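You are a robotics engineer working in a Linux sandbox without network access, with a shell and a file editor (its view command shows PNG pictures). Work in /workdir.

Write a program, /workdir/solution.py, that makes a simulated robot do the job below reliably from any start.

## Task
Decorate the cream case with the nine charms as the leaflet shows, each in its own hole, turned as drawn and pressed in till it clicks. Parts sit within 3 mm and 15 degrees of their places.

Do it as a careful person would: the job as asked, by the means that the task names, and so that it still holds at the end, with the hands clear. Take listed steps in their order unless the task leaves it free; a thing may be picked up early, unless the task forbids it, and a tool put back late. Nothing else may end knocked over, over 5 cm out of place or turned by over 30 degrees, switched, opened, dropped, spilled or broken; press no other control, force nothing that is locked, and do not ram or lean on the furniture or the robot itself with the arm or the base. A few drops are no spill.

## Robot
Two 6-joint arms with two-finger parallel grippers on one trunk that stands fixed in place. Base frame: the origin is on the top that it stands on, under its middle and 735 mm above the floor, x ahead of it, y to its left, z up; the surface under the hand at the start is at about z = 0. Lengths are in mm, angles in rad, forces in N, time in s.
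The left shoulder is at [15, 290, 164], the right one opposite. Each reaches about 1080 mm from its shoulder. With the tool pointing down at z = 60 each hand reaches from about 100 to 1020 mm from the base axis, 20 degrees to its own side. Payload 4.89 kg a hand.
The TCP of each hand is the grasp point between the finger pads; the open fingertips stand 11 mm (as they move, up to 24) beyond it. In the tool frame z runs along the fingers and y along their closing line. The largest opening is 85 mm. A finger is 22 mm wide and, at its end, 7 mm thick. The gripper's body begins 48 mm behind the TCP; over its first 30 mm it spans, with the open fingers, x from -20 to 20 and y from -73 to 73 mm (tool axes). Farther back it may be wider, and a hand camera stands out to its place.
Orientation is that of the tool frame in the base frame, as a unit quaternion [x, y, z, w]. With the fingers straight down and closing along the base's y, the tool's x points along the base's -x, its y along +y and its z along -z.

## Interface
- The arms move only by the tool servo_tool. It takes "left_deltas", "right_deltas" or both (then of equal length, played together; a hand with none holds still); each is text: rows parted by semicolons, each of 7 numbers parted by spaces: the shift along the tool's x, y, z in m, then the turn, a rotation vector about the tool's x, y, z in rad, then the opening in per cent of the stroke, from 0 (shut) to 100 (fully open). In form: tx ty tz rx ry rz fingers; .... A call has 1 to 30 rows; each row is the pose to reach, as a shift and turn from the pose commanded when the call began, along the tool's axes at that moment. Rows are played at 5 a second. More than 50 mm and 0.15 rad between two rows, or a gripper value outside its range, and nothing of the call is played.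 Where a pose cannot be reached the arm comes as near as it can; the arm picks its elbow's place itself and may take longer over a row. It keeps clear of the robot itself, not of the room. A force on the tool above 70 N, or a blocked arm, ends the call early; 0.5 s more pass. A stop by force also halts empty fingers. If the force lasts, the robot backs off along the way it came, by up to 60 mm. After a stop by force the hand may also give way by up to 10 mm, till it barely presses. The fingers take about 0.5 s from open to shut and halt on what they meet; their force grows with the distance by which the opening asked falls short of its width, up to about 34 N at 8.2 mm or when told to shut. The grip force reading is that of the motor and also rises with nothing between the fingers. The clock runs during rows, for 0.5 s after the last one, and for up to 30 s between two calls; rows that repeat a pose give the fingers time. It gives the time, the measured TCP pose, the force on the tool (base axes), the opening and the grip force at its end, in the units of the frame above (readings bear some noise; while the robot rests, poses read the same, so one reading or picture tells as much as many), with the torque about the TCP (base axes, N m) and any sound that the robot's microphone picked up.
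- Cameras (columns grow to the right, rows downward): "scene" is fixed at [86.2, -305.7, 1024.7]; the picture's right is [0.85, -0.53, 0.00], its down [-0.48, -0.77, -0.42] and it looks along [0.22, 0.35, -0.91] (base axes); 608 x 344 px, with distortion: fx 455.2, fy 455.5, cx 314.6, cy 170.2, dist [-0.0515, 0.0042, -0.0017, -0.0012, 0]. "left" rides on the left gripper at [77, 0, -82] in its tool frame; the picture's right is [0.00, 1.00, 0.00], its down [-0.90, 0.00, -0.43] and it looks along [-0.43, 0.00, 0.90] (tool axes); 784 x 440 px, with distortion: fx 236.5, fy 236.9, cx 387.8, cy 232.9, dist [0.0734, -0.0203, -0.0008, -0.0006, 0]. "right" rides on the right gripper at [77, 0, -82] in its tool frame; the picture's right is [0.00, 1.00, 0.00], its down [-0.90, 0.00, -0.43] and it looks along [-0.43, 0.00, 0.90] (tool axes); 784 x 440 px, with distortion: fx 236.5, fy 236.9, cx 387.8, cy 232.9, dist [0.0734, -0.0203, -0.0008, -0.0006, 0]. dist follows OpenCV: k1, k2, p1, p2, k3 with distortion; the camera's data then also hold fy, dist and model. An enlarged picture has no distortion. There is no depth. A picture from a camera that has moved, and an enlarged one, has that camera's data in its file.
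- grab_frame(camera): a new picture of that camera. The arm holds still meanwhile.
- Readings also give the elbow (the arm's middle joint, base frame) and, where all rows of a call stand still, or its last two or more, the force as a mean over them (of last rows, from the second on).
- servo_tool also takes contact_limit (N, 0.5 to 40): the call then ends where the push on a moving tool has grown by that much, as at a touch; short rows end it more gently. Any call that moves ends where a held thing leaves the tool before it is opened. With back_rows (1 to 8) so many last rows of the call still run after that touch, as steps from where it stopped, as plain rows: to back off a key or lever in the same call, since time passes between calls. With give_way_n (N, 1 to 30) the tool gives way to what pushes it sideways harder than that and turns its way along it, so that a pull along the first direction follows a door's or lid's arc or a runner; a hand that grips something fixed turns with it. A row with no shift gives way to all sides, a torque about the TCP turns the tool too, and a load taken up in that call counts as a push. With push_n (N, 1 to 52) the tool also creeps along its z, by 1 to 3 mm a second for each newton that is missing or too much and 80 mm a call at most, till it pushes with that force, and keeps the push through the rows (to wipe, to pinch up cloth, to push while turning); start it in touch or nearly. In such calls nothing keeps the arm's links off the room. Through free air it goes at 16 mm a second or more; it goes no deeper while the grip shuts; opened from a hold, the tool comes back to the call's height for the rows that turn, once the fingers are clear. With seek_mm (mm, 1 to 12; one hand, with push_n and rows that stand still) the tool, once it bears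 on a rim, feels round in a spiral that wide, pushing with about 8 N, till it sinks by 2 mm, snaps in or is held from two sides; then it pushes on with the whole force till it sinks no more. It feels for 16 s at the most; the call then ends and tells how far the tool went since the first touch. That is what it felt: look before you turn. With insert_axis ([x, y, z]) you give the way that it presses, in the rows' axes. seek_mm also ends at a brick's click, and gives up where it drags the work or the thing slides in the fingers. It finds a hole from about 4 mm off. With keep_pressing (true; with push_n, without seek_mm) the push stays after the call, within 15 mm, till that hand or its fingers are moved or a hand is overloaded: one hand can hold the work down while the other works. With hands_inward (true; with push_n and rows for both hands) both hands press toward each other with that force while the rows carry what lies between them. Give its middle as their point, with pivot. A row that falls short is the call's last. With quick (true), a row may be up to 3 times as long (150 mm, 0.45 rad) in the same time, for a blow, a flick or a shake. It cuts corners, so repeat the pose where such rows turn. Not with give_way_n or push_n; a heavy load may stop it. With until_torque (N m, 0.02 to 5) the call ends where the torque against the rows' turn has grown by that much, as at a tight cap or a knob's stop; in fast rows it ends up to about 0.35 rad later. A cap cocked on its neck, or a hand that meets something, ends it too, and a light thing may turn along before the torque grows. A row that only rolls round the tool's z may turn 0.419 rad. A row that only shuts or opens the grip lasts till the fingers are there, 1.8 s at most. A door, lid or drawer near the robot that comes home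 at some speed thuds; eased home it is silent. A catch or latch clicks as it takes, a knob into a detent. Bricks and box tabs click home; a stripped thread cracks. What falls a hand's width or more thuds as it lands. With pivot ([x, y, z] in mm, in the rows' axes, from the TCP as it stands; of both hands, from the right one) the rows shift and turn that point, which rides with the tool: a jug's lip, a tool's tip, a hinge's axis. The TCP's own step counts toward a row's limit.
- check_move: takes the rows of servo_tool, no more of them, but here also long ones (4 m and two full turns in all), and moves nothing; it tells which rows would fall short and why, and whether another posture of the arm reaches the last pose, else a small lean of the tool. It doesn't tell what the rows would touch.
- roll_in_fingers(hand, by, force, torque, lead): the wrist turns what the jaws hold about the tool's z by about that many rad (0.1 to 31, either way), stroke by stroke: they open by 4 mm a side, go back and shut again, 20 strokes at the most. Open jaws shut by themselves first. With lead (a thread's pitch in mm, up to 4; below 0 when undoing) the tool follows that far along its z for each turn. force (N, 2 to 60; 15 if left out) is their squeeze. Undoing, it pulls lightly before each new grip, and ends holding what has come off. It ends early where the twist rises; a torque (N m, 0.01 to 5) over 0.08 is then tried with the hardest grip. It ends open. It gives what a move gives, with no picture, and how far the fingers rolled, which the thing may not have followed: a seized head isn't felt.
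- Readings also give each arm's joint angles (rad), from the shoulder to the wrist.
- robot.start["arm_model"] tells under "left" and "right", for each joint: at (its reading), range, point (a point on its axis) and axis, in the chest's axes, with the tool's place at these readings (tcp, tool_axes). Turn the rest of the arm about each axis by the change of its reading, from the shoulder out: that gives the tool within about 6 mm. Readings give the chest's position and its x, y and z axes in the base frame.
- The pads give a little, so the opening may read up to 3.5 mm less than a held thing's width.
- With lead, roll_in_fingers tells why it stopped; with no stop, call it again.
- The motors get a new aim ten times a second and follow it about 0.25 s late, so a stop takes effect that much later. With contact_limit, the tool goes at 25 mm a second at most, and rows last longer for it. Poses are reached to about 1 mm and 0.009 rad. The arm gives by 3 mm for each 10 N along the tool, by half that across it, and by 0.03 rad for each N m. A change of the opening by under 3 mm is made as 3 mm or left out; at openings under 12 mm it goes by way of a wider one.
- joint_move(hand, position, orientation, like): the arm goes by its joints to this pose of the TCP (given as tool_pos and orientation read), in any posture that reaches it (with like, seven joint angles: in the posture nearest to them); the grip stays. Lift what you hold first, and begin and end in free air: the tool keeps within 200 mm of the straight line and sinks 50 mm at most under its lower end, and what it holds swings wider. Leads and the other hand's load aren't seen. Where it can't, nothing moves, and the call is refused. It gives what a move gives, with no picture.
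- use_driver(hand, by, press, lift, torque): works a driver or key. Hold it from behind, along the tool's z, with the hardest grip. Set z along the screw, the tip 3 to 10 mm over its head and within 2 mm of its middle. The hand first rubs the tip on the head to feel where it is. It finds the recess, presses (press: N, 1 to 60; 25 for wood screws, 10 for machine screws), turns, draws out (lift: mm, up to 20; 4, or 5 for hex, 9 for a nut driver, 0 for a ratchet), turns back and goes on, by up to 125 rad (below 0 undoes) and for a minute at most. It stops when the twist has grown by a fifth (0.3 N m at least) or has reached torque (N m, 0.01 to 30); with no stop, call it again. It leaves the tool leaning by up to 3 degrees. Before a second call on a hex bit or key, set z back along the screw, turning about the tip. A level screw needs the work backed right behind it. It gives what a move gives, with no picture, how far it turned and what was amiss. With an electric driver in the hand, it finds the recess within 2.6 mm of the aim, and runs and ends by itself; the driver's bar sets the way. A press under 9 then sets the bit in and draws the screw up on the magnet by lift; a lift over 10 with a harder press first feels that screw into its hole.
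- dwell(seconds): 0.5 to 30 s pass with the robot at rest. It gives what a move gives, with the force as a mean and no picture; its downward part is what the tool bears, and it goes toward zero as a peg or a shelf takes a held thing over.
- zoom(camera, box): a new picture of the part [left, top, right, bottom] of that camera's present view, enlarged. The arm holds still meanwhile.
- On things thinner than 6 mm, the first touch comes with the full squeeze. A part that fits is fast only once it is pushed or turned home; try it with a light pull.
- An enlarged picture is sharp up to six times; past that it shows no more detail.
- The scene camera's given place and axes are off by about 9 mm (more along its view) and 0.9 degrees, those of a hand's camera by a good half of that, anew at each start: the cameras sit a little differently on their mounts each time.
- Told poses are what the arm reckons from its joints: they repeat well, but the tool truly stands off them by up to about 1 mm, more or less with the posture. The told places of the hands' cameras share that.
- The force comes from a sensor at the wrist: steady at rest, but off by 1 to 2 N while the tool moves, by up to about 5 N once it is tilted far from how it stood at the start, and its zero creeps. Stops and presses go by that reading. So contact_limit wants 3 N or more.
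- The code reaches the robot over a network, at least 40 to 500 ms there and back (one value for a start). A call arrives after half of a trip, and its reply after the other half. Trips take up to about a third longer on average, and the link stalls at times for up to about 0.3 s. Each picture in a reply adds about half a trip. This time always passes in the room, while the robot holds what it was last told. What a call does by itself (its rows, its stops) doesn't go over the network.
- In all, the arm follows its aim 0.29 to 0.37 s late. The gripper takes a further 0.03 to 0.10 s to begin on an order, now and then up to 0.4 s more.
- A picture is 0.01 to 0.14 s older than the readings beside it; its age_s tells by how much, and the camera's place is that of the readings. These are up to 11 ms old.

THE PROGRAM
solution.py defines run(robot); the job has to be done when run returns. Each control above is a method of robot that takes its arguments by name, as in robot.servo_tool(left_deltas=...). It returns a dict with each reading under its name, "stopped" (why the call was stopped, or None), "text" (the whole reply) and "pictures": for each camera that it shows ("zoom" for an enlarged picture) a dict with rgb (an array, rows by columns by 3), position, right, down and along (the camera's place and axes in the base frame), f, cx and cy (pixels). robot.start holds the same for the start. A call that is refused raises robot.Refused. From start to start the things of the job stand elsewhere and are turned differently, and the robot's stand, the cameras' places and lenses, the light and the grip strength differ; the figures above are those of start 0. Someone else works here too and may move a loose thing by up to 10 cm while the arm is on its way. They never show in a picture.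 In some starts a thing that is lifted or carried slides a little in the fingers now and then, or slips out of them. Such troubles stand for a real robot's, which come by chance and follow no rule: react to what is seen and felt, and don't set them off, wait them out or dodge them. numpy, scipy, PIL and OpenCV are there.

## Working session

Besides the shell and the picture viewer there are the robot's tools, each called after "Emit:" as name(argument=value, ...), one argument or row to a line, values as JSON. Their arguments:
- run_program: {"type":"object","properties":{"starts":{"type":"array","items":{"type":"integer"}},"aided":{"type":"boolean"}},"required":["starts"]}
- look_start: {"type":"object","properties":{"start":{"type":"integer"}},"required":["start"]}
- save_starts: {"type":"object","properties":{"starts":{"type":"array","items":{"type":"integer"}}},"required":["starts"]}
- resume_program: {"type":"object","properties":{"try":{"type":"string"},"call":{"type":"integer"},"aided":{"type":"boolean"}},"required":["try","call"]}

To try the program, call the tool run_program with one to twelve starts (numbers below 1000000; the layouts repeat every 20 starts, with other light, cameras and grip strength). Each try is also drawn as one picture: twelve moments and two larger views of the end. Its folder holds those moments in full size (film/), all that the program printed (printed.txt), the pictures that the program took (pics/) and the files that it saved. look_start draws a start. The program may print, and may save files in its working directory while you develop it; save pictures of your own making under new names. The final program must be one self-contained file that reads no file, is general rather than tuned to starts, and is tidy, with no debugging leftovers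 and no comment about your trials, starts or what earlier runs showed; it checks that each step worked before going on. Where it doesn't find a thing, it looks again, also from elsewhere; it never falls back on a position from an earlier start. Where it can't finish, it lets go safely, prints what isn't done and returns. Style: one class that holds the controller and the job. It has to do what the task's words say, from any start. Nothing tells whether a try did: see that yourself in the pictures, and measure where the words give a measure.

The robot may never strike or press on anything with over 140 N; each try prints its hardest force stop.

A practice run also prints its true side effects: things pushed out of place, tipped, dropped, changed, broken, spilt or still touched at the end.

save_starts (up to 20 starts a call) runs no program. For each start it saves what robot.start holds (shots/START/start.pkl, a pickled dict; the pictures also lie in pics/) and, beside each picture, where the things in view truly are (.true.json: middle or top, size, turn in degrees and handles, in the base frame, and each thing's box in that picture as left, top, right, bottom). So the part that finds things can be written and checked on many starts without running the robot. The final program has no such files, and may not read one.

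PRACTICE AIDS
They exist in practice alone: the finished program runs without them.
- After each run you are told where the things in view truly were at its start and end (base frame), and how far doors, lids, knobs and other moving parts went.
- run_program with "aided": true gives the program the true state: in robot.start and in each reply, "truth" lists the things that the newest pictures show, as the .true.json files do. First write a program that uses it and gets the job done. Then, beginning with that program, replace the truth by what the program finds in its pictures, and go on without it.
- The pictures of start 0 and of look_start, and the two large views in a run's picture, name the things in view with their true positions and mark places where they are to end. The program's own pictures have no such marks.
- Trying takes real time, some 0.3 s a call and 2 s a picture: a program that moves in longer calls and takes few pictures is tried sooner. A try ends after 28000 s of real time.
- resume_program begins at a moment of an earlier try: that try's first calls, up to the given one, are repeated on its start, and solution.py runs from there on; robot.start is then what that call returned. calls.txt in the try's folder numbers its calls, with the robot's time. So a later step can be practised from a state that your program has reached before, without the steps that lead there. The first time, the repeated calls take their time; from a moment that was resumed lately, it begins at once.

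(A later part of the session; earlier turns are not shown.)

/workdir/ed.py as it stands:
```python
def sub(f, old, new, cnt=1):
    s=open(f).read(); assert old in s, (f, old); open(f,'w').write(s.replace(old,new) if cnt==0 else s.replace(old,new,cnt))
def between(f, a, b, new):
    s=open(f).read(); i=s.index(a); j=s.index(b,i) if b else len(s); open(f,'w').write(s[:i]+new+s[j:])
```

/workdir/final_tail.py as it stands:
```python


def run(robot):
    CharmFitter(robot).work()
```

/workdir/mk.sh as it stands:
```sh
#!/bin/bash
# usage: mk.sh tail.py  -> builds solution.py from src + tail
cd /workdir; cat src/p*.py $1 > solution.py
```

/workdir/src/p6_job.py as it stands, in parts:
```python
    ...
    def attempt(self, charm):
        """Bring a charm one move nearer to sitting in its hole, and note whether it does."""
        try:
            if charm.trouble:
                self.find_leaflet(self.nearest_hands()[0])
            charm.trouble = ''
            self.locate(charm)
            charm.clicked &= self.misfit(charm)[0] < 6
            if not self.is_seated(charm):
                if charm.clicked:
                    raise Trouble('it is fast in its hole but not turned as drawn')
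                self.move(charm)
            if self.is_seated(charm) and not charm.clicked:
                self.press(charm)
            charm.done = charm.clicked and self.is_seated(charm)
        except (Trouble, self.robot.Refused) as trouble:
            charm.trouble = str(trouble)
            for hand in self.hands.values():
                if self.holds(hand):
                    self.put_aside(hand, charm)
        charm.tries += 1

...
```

View /workdir/start0/pics/000_scene.png

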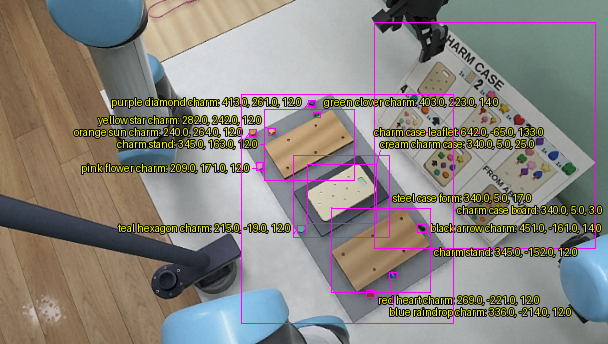

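Emit:
run_program(
  starts=[100,101,102,103,104,105],
  aided=false,
)

```text
start 100: the program ran to its end; ended at 702 s after 500 calls; force stops 0; side effects: none; picture: runs/034_start100/film.png
truly, at the start (base frame, mm): red heart charm middle [269.0, -221.0, 12.0], turned 148.0 degrees; yellow star charm middle [282.0, 242.0, 12.0], turned 9.0 degrees; pink flower charm middle [209.0, 171.0, 12.0], turned -147.0 degrees; green clover charm middle [403.0, 223.0, 14.0], turned 154.0 degrees; blue raindrop charm middle [336.0, -214.0, 12.0], turned 176.0 degrees; purple diamond charm middle [413.0, 261.0, 12.0], turned -107.0 degrees; black arrow charm middle [451.0, -161.0, 14.0], turned 54.0 degrees; orange sun charm middle [240.0, 264.0, 12.0], turned 103.0 degrees; teal hexagon charm middle [215.0, -19.0, 12.0], turned 46.0 degrees; charm case leaflet middle [642.0, -65.0, 133.0], turned -84.0 degrees; charm stand middle [345.0, 163.0, 12.0], turned -90.0 degrees; cream charm case middle [340.0, 5.0, 25.0], turned -90.0 degrees; charm stand middle [345.0, -152.0, 12.0], turned -90.0 degrees; steel case form middle [340.0, 5.0, 17.0], turned -90.0 degrees; charm case board middle [340.0, 5.0, 3.0], turned -90.0 degrees
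truly, at the end (base frame, mm): red heart charm middle [373.0, 27.0, 34.0], turned -90.0 degrees; yellow star charm middle [374.0, -17.0, 34.0], turned -89.0 degrees; pink flower charm middle [354.0, 5.0, 34.0], turned -87.0 degrees; green clover charm middle [335.0, 27.0, 34.0], turned 1.0 degrees; blue raindrop charm middle [336.0, -17.0, 34.0], turned -90.0 degrees; purple diamond charm middle [316.0, 5.0, 34.0], turned -89.0 degrees; black arrow charm middle [298.0, 27.0, 34.0], turned -93.0 degrees; orange sun charm middle [297.0, -17.0, 34.0], turned -59.0 degrees; teal hexagon charm middle [280.0, 5.0, 34.0], turned 90.0 degrees; charm stand middle [345.0, 163.0, 12.0], turned -90.0 degrees; charm stand middle [345.0, -152.0, 12.0], turned -90.0 degrees
All nine charms are pressed in.

start 101: the program ran to its end; ended at 592 s after 496 calls; force stops 0; side effects: none; picture: runs/034_start101/film.png
truly, at the start (base frame, mm): red heart charm middle [458.0, -139.0, 12.0], turned -89.0 degrees; yellow star charm middle [219.0, -81.0, 12.0], turned -177.0 degrees; pink flower charm middle [218.0, -202.0, 12.0], turned -48.0 degrees; green clover charm middle [355.0, 255.0, 12.0], turned 100.0 degrees; blue raindrop charm middle [394.0, -229.0, 12.0], turned -164.0 degrees; purple diamond charm middle [222.0, 228.0, 12.0], turned -69.0 degrees; black arrow charm middle [276.0, -269.0, 6.0], turned 43.0 degrees; orange sun charm middle [206.0, 151.0, 12.0], turned -34.0 degrees; teal hexagon charm middle [233.0, 99.0, 12.0], turned -32.0 degrees; cream charm case middle [340.0, 5.0, 25.0], turned -90.0 degrees; steel case form middle [340.0, 5.0, 17.0], turned -90.0 degrees; charm case board middle [340.0, 5.0, 3.0], turned -90.0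 degrees; charm stand middle [345.0, -153.0, 12.0], turned -90.0 degrees; charm case leaflet middle [637.0, -70.0, 133.0], turned -89.0 degrees; charm stand middle [345.0, 163.0, 12.0], turned -90.0 degrees
truly, at the end (base frame, mm): red heart charm middle [373.0, 27.0, 34.0], turned -90.0 degrees; yellow star charm middle [374.0, -16.0, 34.0], turned -17.0 degrees; pink flower charm middle [354.0, 5.0, 34.0], turned -90.0 degrees; green clover charm middle [335.0, 27.0, 34.0], turned 91.0 degrees; blue raindrop charm middle [336.0, -17.0, 34.0], turned -91.0 degrees; purple diamond charm middle [316.0, 5.0, 34.0], turned -88.0 degrees; black arrow charm middle [298.0, 27.0, 34.0], turned -90.0 degrees; orange sun charm middle [298.0, -17.0, 34.0], turned 30.0 degrees; teal hexagon charm middle [280.0, 5.0, 34.0], turned -89.0 degrees; charm stand middle [345.0, -153.0, 12.0], turned -90.0 degrees; charm stand middle [345.0, 162.0, 12.0], turned -90.0 degrees
All nine charms are pressed in.

start 102: the program ran to its end; ended at 732 s after 571 calls; force stops 0; side effects: none; picture: runs/034_start102/film.png
truly, at the start (base frame, mm): red heart charm middle [418.0, -133.0, 12.0], turned -147.0 degrees; green clover charm middle [192.0, 243.0, 12.0], turned 93.0 degrees; blue raindrop charm middle [419.0, -174.0, 12.0], turned 100.0 degrees; purple diamond charm middle [406.0, 250.0, 12.0], turned 37.0 degrees; black arrow charm middle [276.0, -249.0, 12.0], turned 40.0 degrees; orange sun charm middle [362.0, 303.0, 6.0], turned 78.0 degrees; teal hexagon charm middle [283.0, 247.0, 12.0], turned -116.0 degrees; charm case leaflet middle [558.0, 59.0, 133.0], turned -86.0 degrees; cream charm case middle [290.0, 5.0, 25.0], turned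 -90.0 degrees; steel case form middle [290.0, 5.0, 17.0], turned -90.0 degrees; charm case board middle [290.0, 5.0, 3.0], turned -90.0 degrees; charm stand middle [295.0, -152.0, 12.0], turned -90.0 degrees; charm stand middle [295.0, 163.0, 12.0], turned -90.0 degrees
truly, at the end (base frame, mm): red heart charm middle [323.0, 27.0, 34.0], turned -90.0 degrees; yellow star charm middle [322.0, -17.0, 34.0], turned 125.0 degrees; pink flower charm middle [304.0, 5.0, 34.0], turned 152.0 degrees; green clover charm middle [285.0, 27.0, 34.0], turned 89.0 degrees; blue raindrop charm middle [286.0, -17.0, 34.0], turned -90.0 degrees; purple diamond charm middle [266.0, 5.0, 34.0], turned -89.0 degrees; black arrow charm middle [248.0, 27.0, 34.0], turned -91.0 degrees; orange sun charm middle [247.0, -17.0, 34.0], turned 90.0 degrees; teal hexagon charm middle [230.0, 5.0, 34.0], turned 149.0 degrees; charm stand middle [295.0, 163.0, 12.0], turned -90.0 degrees; charm stand middle [295.0, -152.0, 12.0], turned -90.0 degrees
All nine charms are pressed in.

start 103: the program ran to its end; ended at 758 s after 627 calls; force stops 0; side effects: none; picture: runs/034_start103/film.png
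truly, at the start (base frame, mm): red heart charm middle [404.0, -238.0, 12.0], turned -68.0 degrees; yellow star charm middle [258.0, 270.0, 6.0], turned -178.0 degrees; pink flower charm middle [227.0, 155.0, 12.0], turned 106.0 degrees; green clover charm middle [387.0, 252.0, 12.0], turned 165.0 degrees; blue raindrop charm middle [491.0, -50.0, 6.0], turned -54.0 degrees; purple diamond charm middle [425.0, 130.0, 20.0], turned -30.0 degrees; black arrow charm middle [360.0, -298.0, 6.0], turned 76.0 degrees; orange sun charm middle [250.0, 225.0, 12.0], turned 178.0 degrees; teal hexagon charm middle [352.0, 252.0, 12.0], turned 28.0 degrees; charm case leaflet middle [615.0, 52.0, 133.0], turned -91.0 degrees; charm stand middle [345.0, -153.0, 12.0], turned -90.0 degrees; charm stand middle [345.0, 162.0, 12.0], turned -90.0 degrees; cream charm case middle [340.0, 5.0, 25.0], turned -90.0 degrees; steel case form middle [340.0, 5.0, 17.0], turned -90.0 degrees; charm case board middle [340.0, 5.0, 3.0], turned -90.0 degrees
truly, at the end (base frame, mm): red heart charm middle [373.0, 27.0, 34.0], turned -90.0 degrees; yellow star charm middle [373.0, -18.0, 34.0], turned 127.0 degrees; pink flower charm middle [355.0, 5.0, 34.0], turned 28.0 degrees; green clover charm middle [335.0, 27.0, 34.0], turned -90.0 degrees; blue raindrop charm middle [337.0, -17.0, 34.0], turned -91.0 degrees; purple diamond charm middle [317.0, 5.0, 34.0], turned -91.0 degrees; black arrow charm middle [298.0, 27.0, 34.0], turned -90.0 degrees; orange sun charm middle [298.0, -17.0, 34.0], turned 1.0 degrees; teal hexagon charm middle [281.0, 5.0, 34.0], turned -90.0 degrees; charm stand middle [345.0, 163.0, 12.0], turned -90.0 degrees; charm stand middle [345.0, -153.0, 12.0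], turned -90.0 degrees
All nine charms are pressed in.

start 104: the program ran to its end; ended at 675 s after 528 calls; force stops 0; side effects: none; picture: runs/034_start104/film.png
truly, at the start (base frame, mm): red heart charm middle [273.0, -217.0, 6.0], turned -48.0 degrees; pink flower charm middle [156.0, 110.0, 12.0], turned 171.0 degrees; green clover charm middle [211.0, -40.0, 12.0], turned 152.0 degrees; blue raindrop charm middle [433.0, -128.0, 5.0], turned 16.0 degrees; black arrow charm middle [414.0, -95.0, 12.0], turned -9.0 degrees; orange sun charm middle [322.0, 297.0, 12.0], turned -18.0 degrees; teal hexagon charm middle [272.0, 149.0, 12.0], turned 105.0 degrees; charm case leaflet middle [581.0, 47.0, 133.0], turned -88.0 degrees; cream charm case middle [290.0, 55.0, 25.0], turned -90.0 degrees; steel case form middle [290.0, 55.0, 17.0], turned -90.0 degrees; charm stand middle [295.0, 212.0, 12.0], turned -90.0 degrees; charm case board middle [290.0, 55.0, 3.0], turned -90.0 degrees; charm stand middle [295.0, -102.0, 12.0], turned -90.0 degrees
truly, at the end (base frame, mm): red heart charm middle [323.0, 77.0, 34.0], turned -91.0 degrees; yellow star charm middle [323.0, 32.0, 34.0], turned 124.0 degrees; pink flower charm middle [304.0, 55.0, 34.0], turned -148.0 degrees; green clover charm middle [286.0, 77.0, 34.0], turned 180.0 degrees; blue raindrop charm middle [286.0, 33.0, 34.0], turned -99.0 degrees; purple diamond charm middle [266.0, 55.0, 34.0], turned 93.0 degrees; black arrow charm middle [248.0, 77.0, 34.0], turned -85.0 degrees; orange sun charm middle [247.0, 33.0, 34.0], turned 121.0 degrees; teal hexagon charm middle [230.0, 55.0, 34.0], turned 91.0 degrees; charm stand middle [295.0, -103.0, 12.0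], turned -90.0 degrees; charm stand middle [295.0, 212.0, 12.0], turned -90.0 degrees
All nine charms are pressed in.

start 105: the program ran to its end; ended at 807 s after 677 calls; force stops 0; side effects: none; picture: runs/034_start105/film.png
truly, at the start (base frame, mm): red heart charm middle [493.0, -177.0, 5.0], turned 87.0 degrees; yellow star charm middle [338.0, 245.0, 12.0], turned 167.0 degrees; pink flower charm middle [249.0, -211.0, 14.0], turned -158.0 degrees; green clover charm middle [457.0, 240.0, 12.0], turned 66.0 degrees; blue raindrop charm middle [360.0, -245.0, 12.0], turned -145.0 degrees; purple diamond charm middle [212.0, 51.0, 12.0], turned -137.0 degrees; black arrow charm middle [401.0, -245.0, 12.0], turned 165.0 degrees; orange sun charm middle [195.0, 108.0, 6.0], turned -160.0 degrees; teal hexagon charm middle [230.0, 209.0, 12.0], turned 24.0 degrees; charm case leaflet middle [642.0, 45.0, 133.0], turned -84.0 degrees; cream charm case middle [340.0, 5.0, 25.0], turned -90.0 degrees; charm stand middle [345.0, -152.0, 12.0], turned -90.0 degrees; steel case form middle [340.0, 5.0, 17.0], turned -90.0 degrees; charm case board middle [340.0, 5.0, 3.0], turned -90.0 degrees; charm stand middle [345.0, 163.0, 12.0], turned -90.0 degrees
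truly, at the end (base frame, mm): red heart charm middle [373.0, 27.0, 34.0], turned -90.0 degrees; yellow star charm middle [373.0, -18.0, 34.0], turned 125.0 degrees; pink flower charm middle [354.0, 5.0, 34.0], turned 90.0 degrees; green clover charm middle [335.0, 27.0, 34.0], turned -3.0 degrees; blue raindrop charm middle [336.0, -17.0, 34.0], turned -89.0 degrees; purple diamond charm middle [316.0, 5.0, 34.0], turned -91.0 degrees; black arrow charm middle [298.0, 27.0, 34.0], turned -89.0 degrees; orange sun charm middle [297.0, -17.0, 34.0], turned -89.0 degrees; teal hexagon charm middle [280.0, 5.0, 34.0], turned 29.0 degrees; charm stand middle [345.0, -152.0, 12.0], turned -90.0 degrees; charm stand middle [345.0, 163.0, 12.0], turned -90.0 degrees
All nine charms are pressed in.
```

```bash
cd /workdir; ls runs/034_start104; head -c 1200 runs/034_start104/calls.txt; echo; cat runs/034_start104/printed.txt; tail -3 runs/034_start104/calls.txt | cut -c1-300
```

```text
calls.txt
film
film.png
pics
printed.txt
solution.py
1 6.6 s servo_tool
2 9.4 s servo_tool
3 9.6 s check_move
4 11.2 s servo_tool
5 11.4 s check_move
6 13.0 s servo_tool
7 13.1 s grab_frame
8 13.5 s check_move
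9 15.5 s servo_tool
10 15.6 s grab_frame
11 16.1 s check_move
12 18.3 s servo_tool
13 18.4 s zoom
14 18.6 s check_move
15 20.6 s servo_tool
16 20.7 s zoom
17 20.9 s check_move
18 22.9 s servo_tool
19 23.0 s zoom
20 23.2 s check_move
21 25.4 s servo_tool
22 25.5 s zoom
23 25.7 s check_move
24 28.3 s servo_tool
25 28.4 s zoom
26 28.6 s check_move
27 32.2 s servo_tool
28 32.4 s zoom
29 32.5 s check_move
30 35.3 s servo_tool
31 35.5 s zoom
32 35.6 s check_move
33 37.8 s servo_tool
34 37.9 s zoom
35 40.1 s check_move
36 43.9 s servo_tool
37 44.0 s grab_frame
38 44.5 s check_move
39 46.5 s servo_tool
40 46.6 s zoom
41 48.7 s check_move
42 51.5 s servo_tool
43 51.6 s grab_frame
44 51.8 s check_move
45 53.6 s servo_tool
46 53.7 s grab_frame
47 53.9 s check_move
48 55.5 s servo_tool
49 55.6 s grab_frame
50 55.8 s check_move
51 57.6 s servo_tool
52 57.7 s grab_frame
53 57.9 s check_move
54 60.5 s servo_tool
55 60.6 s check_move
56 63.6 s servo_tool
57 63.7 s zoom
58 63.9 s check_move
59 65.9 s servo_tool
60 66.0 s zoom
61 66.2 s check_mo
All nine charms are pressed in.
526 671.5 s zoom
527 672.1 s check_move
528 675.3 s servo_tool
```

View /workdir/runs/034_start104/film.png

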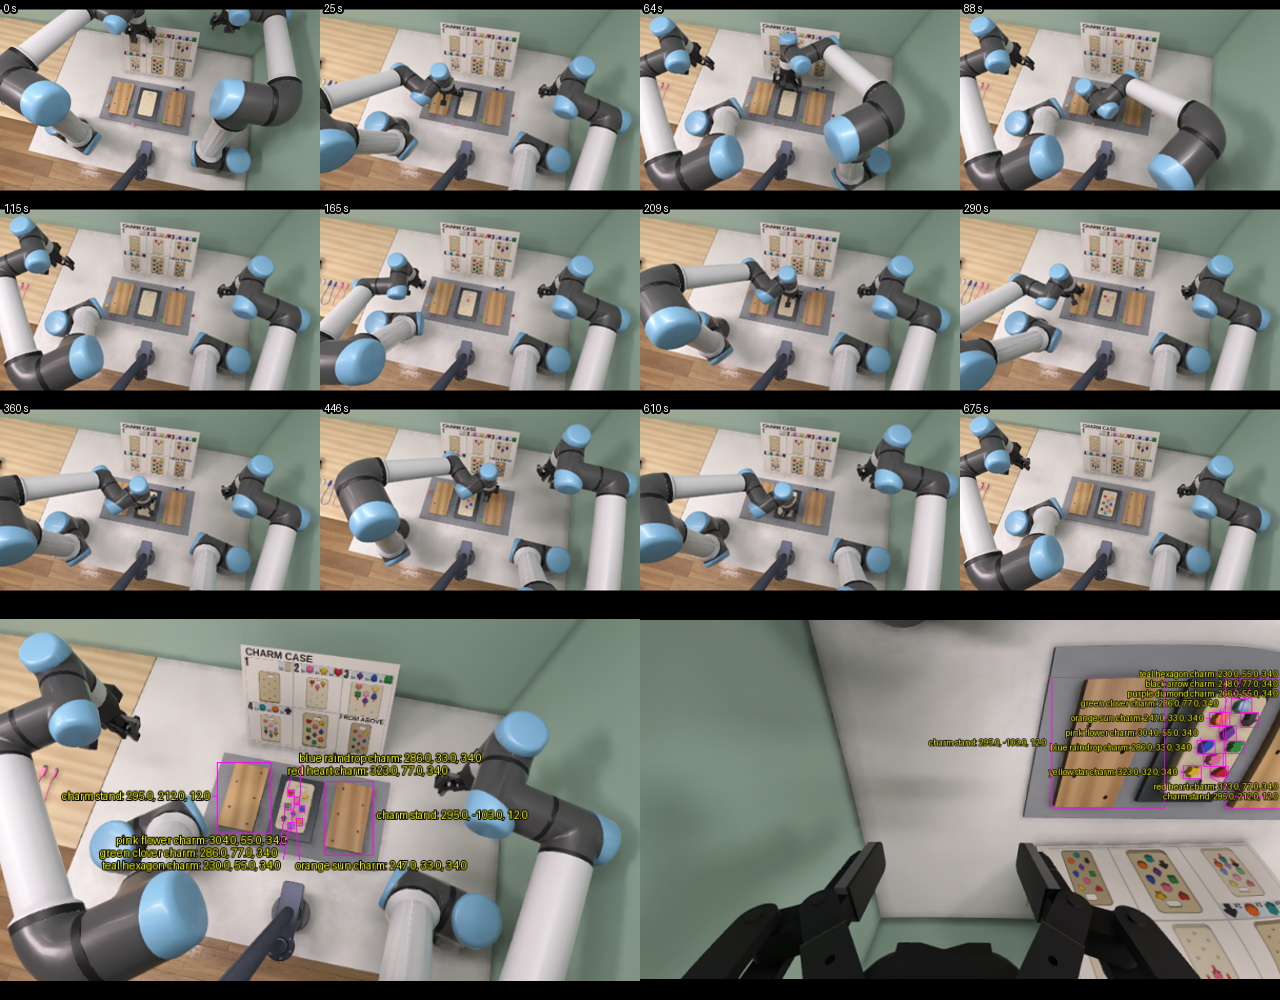

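```bash
cd /workdir; cat > e.py <<'EOF'
from ed import *
sub('src/p6_job.py',"""            charm.trouble = str(trouble)
""","""            charm.trouble = str(trouble)
            print(f'Setback with the {charm.kind} charm: {trouble}.')
""")
EOF
PYTHONPATH=. python e.py; ./mk.sh final_tail.py; python scan.py; md5sum solution.py; cp solution.py final_v2.py
```

```text
unused ['__init__', 'run']
long lines [] 1662
['print']
016d323d2da3eea8ad0986adc71478f2  solution.py
```

Emit:
run_program(
  starts=[106,107,108,109,110,111,112],
  aided=false,
)

```text
start 106: the program ran to its end; ended at 677 s after 508 calls; force stops 0; side effects: none; picture: runs/035_start106/film.png
truly, at the start (base frame, mm): red heart charm middle [351.0, -229.0, 12.0], turned 106.0 degrees; yellow star charm middle [222.0, 112.0, 12.0], turned -32.0 degrees; pink flower charm middle [239.0, -193.0, 15.0], turned 88.0 degrees; green clover charm middle [209.0, 190.0, 12.0], turned 86.0 degrees; blue raindrop charm middle [284.0, -263.0, 6.0], turned 71.0 degrees; purple diamond charm middle [456.0, 235.0, 12.0], turned 6.0 degrees; black arrow charm middle [271.0, -225.0, 12.0], turned -101.0 degrees; orange sun charm middle [228.0, 255.0, 12.0], turned 21.0 degrees; teal hexagon charm middle [336.0, 251.0, 12.0], turned 83.0 degrees; charm case leaflet middle [617.0, 127.0, 133.0], turned -85.0 degrees; cream charm case middle [340.0, 5.0, 25.0], turned -90.0 degrees; charm stand middle [345.0, -152.0, 12.0], turned -90.0 degrees; steel case form middle [340.0, 5.0, 17.0], turned -90.0 degrees; charm stand middle [345.0, 163.0, 12.0], turned -90.0 degrees; charm case board middle [340.0, 5.0, 3.0], turned -90.0 degrees
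truly, at the end (base frame, mm): red heart charm middle [374.0, 27.0, 34.0], turned -92.0 degrees; yellow star charm middle [373.0, -16.0, 34.0], turned 54.0 degrees; pink flower charm middle [355.0, 5.0, 34.0], turned -32.0 degrees; green clover charm middle [336.0, 27.0, 34.0], turned -180.0 degrees; blue raindrop charm middle [337.0, -17.0, 34.0], turned -90.0 degrees; purple diamond charm middle [317.0, 5.0, 34.0], turned 88.0 degrees; black arrow charm middle [298.0, 27.0, 34.0], turned -90.0 degrees; orange sun charm middle [298.0, -17.0, 34.0], turned -149.0 degrees; teal hexagon charm middle [281.0, 5.0, 34.0], turned 31.0 degrees; charm stand middle [345.0, -152.0, 12.0], turned -90.0 degrees; charm stand middle [345.0, 163.0, 12.0], turned -90.0 degrees; charm case leaflet middle [617.0, 127.0, 133.0], turned -85.0 degrees
Setback with the flower charm: it slipped out of the fingers.
All nine charms are pressed in.

start 107: the program ran to its end; ended at 753 s after 496 calls; force stops 0; side effects: none; picture: runs/035_start107/film.png
truly, at the start (base frame, mm): red heart charm middle [407.0, -98.0, 12.0], turned 24.0 degrees; yellow star charm middle [170.0, 263.0, 12.0], turned -89.0 degrees; pink flower charm middle [182.0, 207.0, 12.0], turned -48.0 degrees; green clover charm middle [147.0, 55.0, 6.0], turned -78.0 degrees; blue raindrop charm middle [280.0, -230.0, 6.0], turned 153.0 degrees; purple diamond charm middle [191.0, 143.0, 12.0], turned 177.0 degrees; black arrow charm middle [231.0, -219.0, 6.0], turned -89.0 degrees; orange sun charm middle [274.0, 280.0, 12.0], turned 33.0 degrees; teal hexagon charm middle [145.0, 4.0, 6.0], turned 56.0 degrees; charm case leaflet middle [573.0, 34.0, 133.0], turned -92.0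 degrees; charm stand middle [295.0, -102.0, 12.0], turned -90.0 degrees; cream charm case middle [290.0, 55.0, 25.0], turned -90.0 degrees; steel case form middle [290.0, 55.0, 17.0], turned -90.0 degrees; charm case board middle [290.0, 55.0, 3.0], turned -90.0 degrees; charm stand middle [295.0, 213.0, 12.0], turned -90.0 degrees
truly, at the end (base frame, mm): red heart charm middle [323.0, 77.0, 34.0], turned -89.0 degrees; yellow star charm middle [322.0, 33.0, 34.0], turned 54.0 degrees; pink flower charm middle [304.0, 55.0, 34.0], turned -88.0 degrees; green clover charm middle [285.0, 77.0, 34.0], turned 90.0 degrees; blue raindrop charm middle [286.0, 33.0, 34.0], turned -90.0 degrees; purple diamond charm middle [266.0, 55.0, 34.0], turned 91.0 degrees; black arrow charm middle [248.0, 77.0, 34.0], turned -90.0 degrees; orange sun charm middle [247.0, 33.0, 34.0], turned -180.0 degrees; teal hexagon charm middle [230.0, 55.0, 34.0], turned -149.0 degrees; charm stand middle [295.0, 213.0, 12.0], turned -90.0 degrees; charm stand middle [295.0, -102.0, 12.0], turned -90.0 degrees
All nine charms are pressed in.

start 108: the program ran to its end; ended at 951 s after 558 calls; force stops 0; side effects: none; picture: runs/035_start108/film.png
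truly, at the start (base frame, mm): red heart charm middle [303.0, -266.0, 6.0], turned -21.0 degrees; yellow star charm middle [146.0, -141.0, 6.0], turned -153.0 degrees; pink flower charm middle [181.0, -222.0, 12.0], turned -115.0 degrees; green clover charm middle [392.0, 239.0, 12.0], turned 95.0 degrees; blue raindrop charm middle [237.0, -233.0, 12.0], turned -31.0 degrees; purple diamond charm middle [350.0, 235.0, 12.0], turned -116.0 degrees; black arrow charm middle [335.0, -215.0, 12.0], turned 2.0 degrees; orange sun charm middle [264.0, 233.0, 12.0], turned -116.0 degrees; teal hexagon charm middle [184.0, 118.0, 14.0], turned -95.0 degrees; charm case leaflet middle [571.0, -61.0, 133.0], turned -88.0 degrees; cream charm case middle [290.0, 5.0, 25.0], turned -90.0 degrees; steel case form middle [290.0, 5.0, 17.0], turned -90.0 degrees; charm stand middle [295.0, -152.0, 12.0], turned -90.0 degrees; charm case board middle [290.0, 5.0, 3.0], turned -90.0 degrees; charm stand middle [295.0, 163.0, 12.0], turned -90.0 degrees
truly, at the end (base frame, mm): red heart charm middle [323.0, 28.0, 34.0], turned -91.0 degrees; yellow star charm middle [323.0, -16.0, 34.0], turned -18.0 degrees; pink flower charm middle [304.0, 6.0, 34.0], turned -29.0 degrees; green clover charm middle [285.0, 28.0, 34.0], turned -90.0 degrees; blue raindrop charm middle [286.0, -16.0, 34.0], turned -90.0 degrees; purple diamond charm middle [266.0, 6.0, 34.0], turned -90.0 degrees; black arrow charm middle [248.0, 28.0, 34.0], turned -89.0 degrees; orange sun charm middle [247.0, -17.0, 34.0], turned 30.0 degrees; teal hexagon charm middle [230.0, 5.0, 34.0], turned 32.0 degrees; charm stand middle [295.0, 163.0, 12.0], turned -90.0 degrees; charm stand middle [295.0, -152.0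, 12.0], turned -90.0 degrees
Setback with the sun charm: it has moved.
All nine charms are pressed in.

start 109: the program ran to its end; ended at 682 s after 520 calls; force stops 0; side effects: none; picture: runs/035_start109/film.png
truly, at the start (base frame, mm): red heart charm middle [217.0, -286.0, 6.0], turned -133.0 degrees; yellow star charm middle [130.0, 126.0, 12.0], turned 161.0 degrees; pink flower charm middle [107.0, -202.0, 12.0], turned 179.0 degrees; green clover charm middle [91.0, 27.0, 8.0], turned -62.0 degrees; blue raindrop charm middle [177.0, -273.0, 6.0], turned 134.0 degrees; purple diamond charm middle [327.0, 273.0, 6.0], turned 135.0 degrees; black arrow charm middle [333.0, -91.0, 12.0], turned 36.0 degrees; orange sun charm middle [223.0, 229.0, 12.0], turned 62.0 degrees; teal hexagon charm middle [109.0, 197.0, 12.0], turned 1.0 degrees; charm case leaflet middle [526.0, -74.0, 133.0], turned -82.0 degrees; cream charm case middle [240.0, 5.0, 25.0], turned -90.0 degrees; steel case form middle [240.0, 5.0, 17.0], turned -90.0 degrees; charm case board middle [240.0, 5.0, 3.0], turned -90.0 degrees; charm stand middle [245.0, -152.0, 12.0], turned -90.0 degrees; charm stand middle [245.0, 163.0, 12.0], turned -90.0 degrees
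truly, at the end (base frame, mm): red heart charm middle [273.0, 27.0, 34.0], turned -95.0 degrees; yellow star charm middle [272.0, -17.0, 34.0], turned 127.0 degrees; pink flower charm middle [254.0, 5.0, 34.0], turned 151.0 degrees; green clover charm middle [235.0, 27.0, 34.0], turned -89.0 degrees; blue raindrop charm middle [236.0, -17.0, 34.0], turned -90.0 degrees; purple diamond charm middle [216.0, 5.0, 34.0], turned 92.0 degrees; black arrow charm middle [198.0, 27.0, 34.0], turned -90.0 degrees; orange sun charm middle [197.0, -17.0, 34.0], turned -120.0 degrees; teal hexagon charm middle [180.0, 5.0, 34.0], turned 150.0 degrees; charm stand middle [245.0, 163.0, 12.0], turned -90.0 degrees; charm stand middle [244.0, -153.0, 12.0], turned -90.0 degrees; charm case leaflet middle [526.0, -74.0, 133.0], turned -82.0 degrees
All nine charms are pressed in.

start 110: the program ran to its end; ended at 900 s after 688 calls; force stops 0; side effects: none; picture: runs/035_start110/film.png
truly, at the start (base frame, mm): red heart charm middle [373.0, -119.0, 12.0], turned -174.0 degrees; yellow star charm middle [70.0, -78.0, 6.0], turned -84.0 degrees; pink flower charm middle [121.0, 81.0, 12.0], turned 174.0 degrees; green clover charm middle [130.0, 146.0, 12.0], turned 86.0 degrees; blue raindrop charm middle [391.0, -213.0, 9.0], turned 93.0 degrees; purple diamond charm middle [367.0, 190.0, 12.0], turned 177.0 degrees; black arrow charm middle [324.0, -266.0, 12.0], turned 155.0 degrees; orange sun charm middle [106.0, -170.0, 12.0], turned 30.0 degrees; teal hexagon charm middle [280.0, 197.0, 12.0], turned 161.0 degrees; charm case leaflet middle [507.0, -109.0, 133.0], turned -90.0 degrees; charm stand middle [245.0, 113.0, 12.0], turned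 -90.0 degrees; charm stand middle [245.0, -202.0, 12.0], turned -90.0 degrees; cream charm case middle [240.0, -45.0, 25.0], turned -90.0 degrees
truly, at the end (base frame, mm): red heart charm middle [273.0, -22.0, 34.0], turned -90.0 degrees; yellow star charm middle [273.0, -66.0, 34.0], turned -18.0 degrees; pink flower charm middle [254.0, -45.0, 34.0], turned -90.0 degrees; green clover charm middle [235.0, -23.0, 34.0], turned 0.0 degrees; blue raindrop charm middle [236.0, -67.0, 34.0], turned -93.0 degrees; purple diamond charm middle [216.0, -45.0, 34.0], turned 90.0 degrees; black arrow charm middle [198.0, -23.0, 34.0], turned -89.0 degrees; orange sun charm middle [197.0, -67.0, 34.0], turned 89.0 degrees; teal hexagon charm middle [180.0, -45.0, 34.0], turned -29.0 degrees; charm stand middle [245.0, -202.0, 12.0], turned -90.0 degrees; charm stand middle [245.0, 113.0, 12.0], turned -90.0 degrees; charm case leaflet middle [507.0, -109.0, 133.0], turned -90.0 degrees
Setback with the star charm: it has moved.
Setback with the diamond charm: it slipped out of the fingers.
All nine charms are pressed in.

start 111: the program ran to its end; ended at 652 s after 489 calls; force stops 0; side effects: none; picture: runs/035_start111/film.png
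truly, at the start (base frame, mm): red heart charm middle [462.0, -51.0, 12.0], turned 172.0 degrees; yellow star charm middle [391.0, 277.0, 6.0], turned 29.0 degrees; pink flower charm middle [234.0, -121.0, 14.0], turned -147.0 degrees; green clover charm middle [462.0, 253.0, 12.0], turned -108.0 degrees; blue raindrop charm middle [372.0, -250.0, 12.0], turned 74.0 degrees; purple diamond charm middle [216.0, 120.0, 12.0], turned -17.0 degrees; black arrow charm middle [339.0, -282.0, 6.0], turned 85.0 degrees; orange sun charm middle [279.0, 227.0, 12.0], turned 37.0 degrees; teal hexagon charm middle [236.0, 197.0, 12.0], turned 123.0 degrees; charm case leaflet middle [620.0, 123.0, 133.0], turned -93.0 degrees; charm stand middle [345.0, -153.0, 12.0], turned -90.0 degrees; cream charm case middle [340.0, 5.0, 25.0], turned -90.0 degrees; charm stand middle [345.0, 162.0, 12.0], turned -90.0 degrees; steel case form middle [340.0, 5.0, 17.0], turned -90.0 degrees; charm case board middle [340.0, 5.0, 3.0], turned -90.0 degrees
truly, at the end (base frame, mm): red heart charm middle [373.0, 27.0, 34.0], turned -90.0 degrees; yellow star charm middle [373.0, -17.0, 34.0], turned 54.0 degrees; pink flower charm middle [355.0, 5.0, 34.0], turned 31.0 degrees; green clover charm middle [336.0, 27.0, 34.0], turned -90.0 degrees; blue raindrop charm middle [336.0, -17.0, 34.0], turned -87.0 degrees; purple diamond charm middle [317.0, 5.0, 34.0], turned -91.0 degrees; black arrow charm middle [298.0, 27.0, 34.0], turned -90.0 degrees; orange sun charm middle [298.0, -17.0, 34.0], turned -119.0 degrees; teal hexagon charm middle [281.0, 5.0, 34.0], turned 92.0 degrees; charm stand middle [345.0, -153.0, 12.0], turned -90.0 degrees; charm stand middle [345.0, 162.0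, 12.0], turned -90.0 degrees; charm case leaflet middle [620.0, 123.0, 133.0], turned -93.0 degrees
All nine charms are pressed in.

start 112: the program ran to its end; ended at 813 s after 662 calls; force stops 0; side effects: none; picture: runs/035_start112/film.png
truly, at the start (base frame, mm): red heart charm middle [359.0, -40.0, 12.0], turned -153.0 degrees; yellow star charm middle [149.0, 150.0, 6.0], turned 101.0 degrees; pink flower charm middle [188.0, -118.0, 14.0], turned 100.0 degrees; green clover charm middle [309.0, 353.0, 6.0], turned -96.0 degrees; blue raindrop charm middle [367.0, -167.0, 12.0], turned -24.0 degrees; black arrow charm middle [244.0, -176.0, 12.0], turned -31.0 degrees; orange sun charm middle [120.0, 227.0, 6.0], turned 46.0 degrees; teal hexagon charm middle [183.0, 208.0, 14.0], turned -171.0 degrees; charm case leaflet middle [569.0, -2.0, 133.0], turned -83.0 degrees; charm stand middle [295.0, -103.0, 12.0], turned -90.0 degrees; cream charm case middle [290.0, 55.0, 25.0], turned -90.0 degrees; charm stand middle [295.0, 212.0, 12.0], turned -90.0 degrees; steel case form middle [290.0, 55.0, 17.0], turned -90.0 degrees; charm case board middle [290.0, 55.0, 3.0], turned -90.0 degrees
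truly, at the end (base frame, mm): red heart charm middle [323.0, 77.0, 34.0], turned -86.0 degrees; yellow star charm middle [324.0, 33.0, 34.0], turned -90.0 degrees; pink flower charm middle [304.0, 55.0, 34.0], turned 150.0 degrees; green clover charm middle [285.0, 77.0, 34.0], turned -90.0 degrees; blue raindrop charm middle [286.0, 33.0, 34.0], turned -88.0 degrees; purple diamond charm middle [266.0, 55.0, 34.0], turned 90.0 degrees; black arrow charm middle [248.0, 77.0, 34.0], turned -86.0 degrees; orange sun charm middle [247.0, 33.0, 34.0], turned 120.0 degrees; teal hexagon charm middle [230.0, 55.0, 34.0], turned -90.0 degrees; charm stand middle [295.0, -103.0, 12.0], turned -90.0 degrees; charm stand middle [295.0, 213.0, 12.0], turned -90.0 degrees
All nine charms are pressed in.
```

Emit:
run_program(
  starts=[113,114,115,116,117,118,119],
  aided=false,
)

```text
start 113: the program ran to its end; ended at 886 s after 707 calls; force stops 0; side effects: none; picture: runs/036_start113/film.png
truly, at the start (base frame, mm): red heart charm middle [250.0, -85.0, 12.0], turned 103.0 degrees; yellow star charm middle [129.0, -127.0, 12.0], turned 130.0 degrees; pink flower charm middle [115.0, -44.0, 12.0], turned 50.0 degrees; green clover charm middle [113.0, -185.0, 12.0], turned -29.0 degrees; blue raindrop charm middle [335.0, -91.0, 12.0], turned -5.0 degrees; purple diamond charm middle [112.0, 46.0, 12.0], turned -41.0 degrees; black arrow charm middle [257.0, -250.0, 12.0], turned 107.0 degrees; orange sun charm middle [307.0, 287.0, 6.0], turned -108.0 degrees; teal hexagon charm middle [269.0, 242.0, 12.0], turned -10.0 degrees; charm case leaflet middle [507.0, 67.0, 133.0], turned -89.0 degrees; charm stand middle [245.0,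 163.0, 12.0], turned -90.0 degrees; cream charm case middle [240.0, 5.0, 25.0], turned -90.0 degrees; steel case form middle [240.0, 5.0, 17.0], turned -90.0 degrees
truly, at the end (base frame, mm): red heart charm middle [273.0, 27.0, 34.0], turned -87.0 degrees; yellow star charm middle [272.0, -17.0, 34.0], turned 128.0 degrees; pink flower charm middle [254.0, 5.0, 34.0], turned -29.0 degrees; green clover charm middle [235.0, 27.0, 34.0], turned 180.0 degrees; blue raindrop charm middle [236.0, -17.0, 34.0], turned -91.0 degrees; purple diamond charm middle [216.0, 5.0, 34.0], turned 91.0 degrees; black arrow charm middle [198.0, 27.0, 34.0], turned -90.0 degrees; orange sun charm middle [197.0, -17.0, 34.0], turned -120.0 degrees; teal hexagon charm middle [180.0, 5.0, 34.0], turned -151.0 degrees; charm stand middle [245.0, -152.0, 12.0], turned -90.0 degrees; charm stand middle [245.0, 163.0, 12.0], turned -90.0 degrees; charm case leaflet middle [507.0, 67.0, 133.0], turned -89.0 degrees
Setback with the raindrop charm: it slipped out of the fingers.
Setback with the sun charm: it slipped out of the fingers.
All nine charms are pressed in.

start 114: the program ran to its end; ended at 759 s after 522 calls; force stops 0; side effects: none; picture: runs/036_start114/film.png
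truly, at the start (base frame, mm): red heart charm middle [364.0, -143.0, 12.0], turned -111.0 degrees; yellow star charm middle [84.0, 98.0, 8.0], turned -96.0 degrees; pink flower charm middle [185.0, 96.0, 12.0], turned 35.0 degrees; green clover charm middle [111.0, 176.0, 12.0], turned 137.0 degrees; blue raindrop charm middle [259.0, -228.0, 12.0], turned 166.0 degrees; purple diamond charm middle [371.0, 236.0, 12.0], turned -158.0 degrees; black arrow charm middle [337.0, -279.0, 6.0], turned 174.0 degrees; orange sun charm middle [251.0, 251.0, 12.0], turned -13.0 degrees; teal hexagon charm middle [314.0, 241.0, 12.0], turned -141.0 degrees; charm case leaflet middle [516.0, -70.0, 133.0], turned -96.0 degrees
truly, at the end (base frame, mm): red heart charm middle [273.0, 27.0, 34.0], turned -90.0 degrees; yellow star charm middle [273.0, -18.0, 34.0], turned 126.0 degrees; pink flower charm middle [254.0, 5.0, 34.0], turned 88.0 degrees; green clover charm middle [235.0, 27.0, 34.0], turned 89.0 degrees; blue raindrop charm middle [236.0, -17.0, 34.0], turned -90.0 degrees; purple diamond charm middle [216.0, 5.0, 34.0], turned -88.0 degrees; black arrow charm middle [198.0, 27.0, 34.0], turned -90.0 degrees; orange sun charm middle [197.0, -17.0, 34.0], turned -91.0 degrees; teal hexagon charm middle [180.0, 5.0, 34.0], turned 89.0 degrees; charm stand middle [245.0, 162.0, 12.0], turned -90.0 degrees; charm stand middle [245.0, -153.0, 12.0], turned -90.0 degrees; charm case leaflet middle [516.0, -70.0, 133.0], turned -96.0 degrees
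All nine charms are pressed in.

start 115: the program ran to its end; ended at 687 s after 489 calls; force stops 0; side effects: none; picture: runs/036_start115/film.png
truly, at the start (base frame, mm): red heart charm middle [424.0, -214.0, 11.0], turned -20.0 degrees; green clover charm middle [226.0, 205.0, 12.0], turned 142.0 degrees; blue raindrop charm middle [337.0, -233.0, 12.0], turned -177.0 degrees; purple diamond charm middle [372.0, 245.0, 12.0], turned -15.0 degrees; black arrow charm middle [426.0, -91.0, 14.0], turned 0.0 degrees; orange sun charm middle [220.0, 27.0, 12.0], turned 59.0 degrees; teal hexagon charm middle [291.0, 237.0, 12.0], turned 74.0 degrees; charm case leaflet middle [612.0, -71.0, 133.0], turned -87.0 degrees; cream charm case middle [340.0, 5.0, 25.0], turned -90.0 degrees; steel case form middle [340.0, 5.0, 17.0], turned -90.0 degrees; charm stand middle [345.0, 163.0, 12.0], turned -90.0 degrees; charm case board middle [340.0, 5.0, 3.0], turned -90.0 degrees; charm stand middle [345.0, -152.0, 12.0], turned -90.0 degrees
truly, at the end (base frame, mm): red heart charm middle [373.0, 27.0, 34.0], turned -89.0 degrees; yellow star charm middle [373.0, -18.0, 34.0], turned -161.0 degrees; pink flower charm middle [354.0, 5.0, 34.0], turned 90.0 degrees; green clover charm middle [335.0, 27.0, 34.0], turned 91.0 degrees; blue raindrop charm middle [336.0, -17.0, 34.0], turned -90.0 degrees; purple diamond charm middle [316.0, 5.0, 34.0], turned 89.0 degrees; black arrow charm middle [298.0, 27.0, 34.0], turned -88.0 degrees; orange sun charm middle [297.0, -17.0, 34.0], turned -30.0 degrees; teal hexagon charm middle [280.0, 5.0, 34.0], turned -90.0 degrees; charm stand middle [345.0, -153.0, 12.0], turned -90.0 degrees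; charm stand middle [345.0, 163.0, 12.0], turned -90.0 degrees
All nine charms are pressed in.

start 116: the program ran to its end; ended at 1063 s after 681 calls; force stops 0; side effects: none; picture: runs/036_start116/film.png
truly, at the start (base frame, mm): red heart charm middle [284.0, -322.0, 6.0], turned -168.0 degrees; yellow star charm middle [289.0, 173.0, 13.0], turned -174.0 degrees; pink flower charm middle [113.0, -239.0, 12.0], turned 62.0 degrees; green clover charm middle [178.0, 247.0, 6.0], turned -133.0 degrees; blue raindrop charm middle [369.0, -257.0, 12.0], turned -86.0 degrees; purple diamond charm middle [124.0, 108.0, 12.0], turned 10.0 degrees; black arrow charm middle [234.0, -293.0, 12.0], turned -166.0 degrees; orange sun charm middle [157.0, 53.0, 14.0], turned 167.0 degrees; teal hexagon charm middle [119.0, -1.0, 12.0], turned 15.0 degrees; charm case leaflet middle [533.0, -4.0, 133.0], turned -98.0 degrees; charm stand middle [245.0, -202.0, 12.0], turned -90.0 degrees; cream charm case middle [240.0, -45.0, 25.0], turned -90.0 degrees
truly, at the end (base frame, mm): red heart charm middle [273.0, -23.0, 34.0], turned -90.0 degrees; yellow star charm middle [273.0, -68.0, 34.0], turned -160.0 degrees; pink flower charm middle [254.0, -45.0, 34.0], turned -149.0 degrees; green clover charm middle [235.0, -23.0, 34.0], turned 91.0 degrees; blue raindrop charm middle [236.0, -67.0, 34.0], turned -90.0 degrees; purple diamond charm middle [216.0, -45.0, 34.0], turned -87.0 degrees; black arrow charm middle [198.0, -23.0, 34.0], turned -89.0 degrees; orange sun charm middle [197.0, -67.0, 34.0], turned -120.0 degrees; teal hexagon charm middle [180.0, -45.0, 34.0], turned 151.0 degrees; charm stand middle [245.0, 113.0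, 12.0], turned -90.0 degrees; charm stand middle [245.0, -202.0, 12.0], turned -90.0 degrees
Setback with the clover charm: it slipped out of the fingers.
Setback with the hexagon charm: no grasp of it is in reach.
All nine charms are pressed in.

start 117: the program ran to its end; ended at 647 s after 544 calls; force stops 0; side effects: none; picture: runs/036_start117/film.png
truly, at the start (base frame, mm): red heart charm middle [356.0, -227.0, 14.0], turned -126.0 degrees; yellow star charm middle [94.0, -38.0, 6.0], turned 123.0 degrees; pink flower charm middle [109.0, -1.0, 12.0], turned -60.0 degrees; green clover charm middle [157.0, 203.0, 12.0], turned 30.0 degrees; blue raindrop charm middle [241.0, -130.0, 12.0], turned -90.0 degrees; purple diamond charm middle [372.0, 185.0, 12.0], turned -47.0 degrees; black arrow charm middle [256.0, -322.0, 6.0], turned 11.0 degrees; orange sun charm middle [245.0, 194.0, 12.0], turned 40.0 degrees; teal hexagon charm middle [303.0, 182.0, 12.0], turned 20.0 degrees; charm case leaflet middle [526.0, 55.0, 133.0], turned -91.0 degrees; charm stand middle [245.0, -202.0, 12.0], turned -90.0 degrees
truly, at the end (base frame, mm): red heart charm middle [273.0, -23.0, 34.0], turned -89.0 degrees; yellow star charm middle [274.0, -67.0, 34.0], turned -90.0 degrees; pink flower charm middle [254.0, -45.0, 34.0], turned -148.0 degrees; green clover charm middle [235.0, -23.0, 34.0], turned 2.0 degrees; blue raindrop charm middle [236.0, -67.0, 34.0], turned -90.0 degrees; purple diamond charm middle [216.0, -45.0, 34.0], turned -90.0 degrees; black arrow charm middle [198.0, -23.0, 34.0], turned -88.0 degrees; orange sun charm middle [197.0, -67.0, 34.0], turned -149.0 degrees; teal hexagon charm middle [180.0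, -45.0, 34.0], turned 29.0 degrees; charm stand middle [245.0, 113.0, 12.0], turned -90.0 degrees; charm stand middle [245.0, -202.0, 12.0], turned -90.0 degrees; charm case leaflet middle [526.0, 55.0, 133.0], turned -91.0 degrees
Setback with the star charm: the fingers did not close on it as they should.
All nine charms are pressed in.

start 118: the program ran to its end; ended at 564 s after 458 calls; force stops 0; side effects: none; picture: runs/036_start118/film.png
truly, at the start (base frame, mm): red heart charm middle [303.0, -290.0, 12.0], turned -26.0 degrees; yellow star charm middle [110.0, -4.0, 12.0], turned -141.0 degrees; pink flower charm middle [122.0, -178.0, 12.0], turned -5.0 degrees; green clover charm middle [106.0, -91.0, 12.0], turned -5.0 degrees; blue raindrop charm middle [307.0, -135.0, 12.0], turned 31.0 degrees; purple diamond charm middle [325.0, 80.0, 20.0], turned -30.0 degrees; black arrow charm middle [241.0, -295.0, 12.0], turned 45.0 degrees; orange sun charm middle [350.0, 213.0, 12.0], turned -164.0 degrees; teal hexagon charm middle [252.0, 212.0, 12.0], turned -94.0 degrees; charm case leaflet middle [529.0, 48.0, 133.0], turned -87.0 degrees; cream charm case middle [240.0, -45.0, 25.0], turned -90.0 degrees; steel case form middle [240.0, -45.0, 17.0], turned -90.0 degrees; charm case board middle [240.0, -45.0, 3.0], turned -90.0 degrees; charm stand middle [245.0, 113.0, 12.0], turned -90.0 degrees; charm stand middle [245.0, -202.0, 12.0], turned -90.0 degrees
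truly, at the end (base frame, mm): red heart charm middle [273.0, -22.0, 34.0], turned -90.0 degrees; yellow star charm middle [272.0, -66.0, 34.0], turned 55.0 degrees; pink flower charm middle [254.0, -45.0, 34.0], turned -88.0 degrees; green clover charm middle [235.0, -23.0, 34.0], turned 1.0 degrees; blue raindrop charm middle [236.0, -67.0, 34.0], turned -90.0 degrees; purple diamond charm middle [216.0, -45.0, 34.0], turned 93.0 degrees; black arrow charm middle [198.0, -23.0, 34.0], turned -90.0 degrees; orange sun charm middle [197.0, -67.0, 34.0], turned 3.0 degrees; teal hexagon charm middle [180.0, -45.0, 34.0], turned 151.0 degrees; charm stand middle [245.0, -202.0, 12.0], turned -90.0 degrees; charm stand middle [245.0, 113.0, 12.0], turned -90.0 degrees; charm case leaflet middle [529.0, 48.0, 133.0], turned -87.0 degrees
All nine charms are pressed in.

start 119: the program ran to its end; ended at 698 s after 492 calls; force stops 0; side effects: none; picture: runs/036_start119/film.png
truly, at the start (base frame, mm): red heart charm middle [351.0, -278.0, 6.0], turned -61.0 degrees; yellow star charm middle [218.0, 2.0, 12.0], turned -59.0 degrees; pink flower charm middle [234.0, -149.0, 14.0], turned 85.0 degrees; green clover charm middle [238.0, 161.0, 14.0], turned -106.0 degrees; blue raindrop charm middle [345.0, -236.0, 12.0], turned 13.0 degrees; purple diamond charm middle [300.0, 239.0, 12.0], turned 119.0 degrees; black arrow charm middle [302.0, -231.0, 12.0], turned 140.0 degrees; orange sun charm middle [218.0, 218.0, 12.0], turned -156.0 degrees; teal hexagon charm middle [371.0, 230.0, 12.0], turned 0.0 degrees; charm case leaflet middle [613.0, -82.0, 133.0], turned -87.0 degrees; charm stand middle [345.0, -153.0, 12.0],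 turned -90.0 degrees; cream charm case middle [340.0, 5.0, 25.0], turned -90.0 degrees; steel case form middle [340.0, 5.0, 17.0], turned -90.0 degrees; charm case board middle [340.0, 5.0, 3.0], turned -90.0 degrees; charm stand middle [345.0, 162.0, 12.0], turned -90.0 degrees
truly, at the end (base frame, mm): red heart charm middle [374.0, 27.0, 34.0], turned -90.0 degrees; yellow star charm middle [373.0, -18.0, 34.0], turned 126.0 degrees; pink flower charm middle [355.0, 5.0, 34.0], turned 30.0 degrees; green clover charm middle [336.0, 27.0, 34.0], turned -90.0 degrees; blue raindrop charm middle [337.0, -17.0, 34.0], turned -95.0 degrees; purple diamond charm middle [317.0, 5.0, 34.0], turned -89.0 degrees; black arrow charm middle [298.0, 27.0, 34.0], turned -89.0 degrees; orange sun charm middle [298.0, -17.0, 34.0], turned -91.0 degrees; teal hexagon charm middle [281.0, 5.0, 34.0], turned 90.0 degrees; charm stand middle [345.0, 162.0, 12.0], turned -90.0 degrees; charm stand middle [345.0, -153.0, 12.0], turned -90.0 degrees
All nine charms are pressed in.
```

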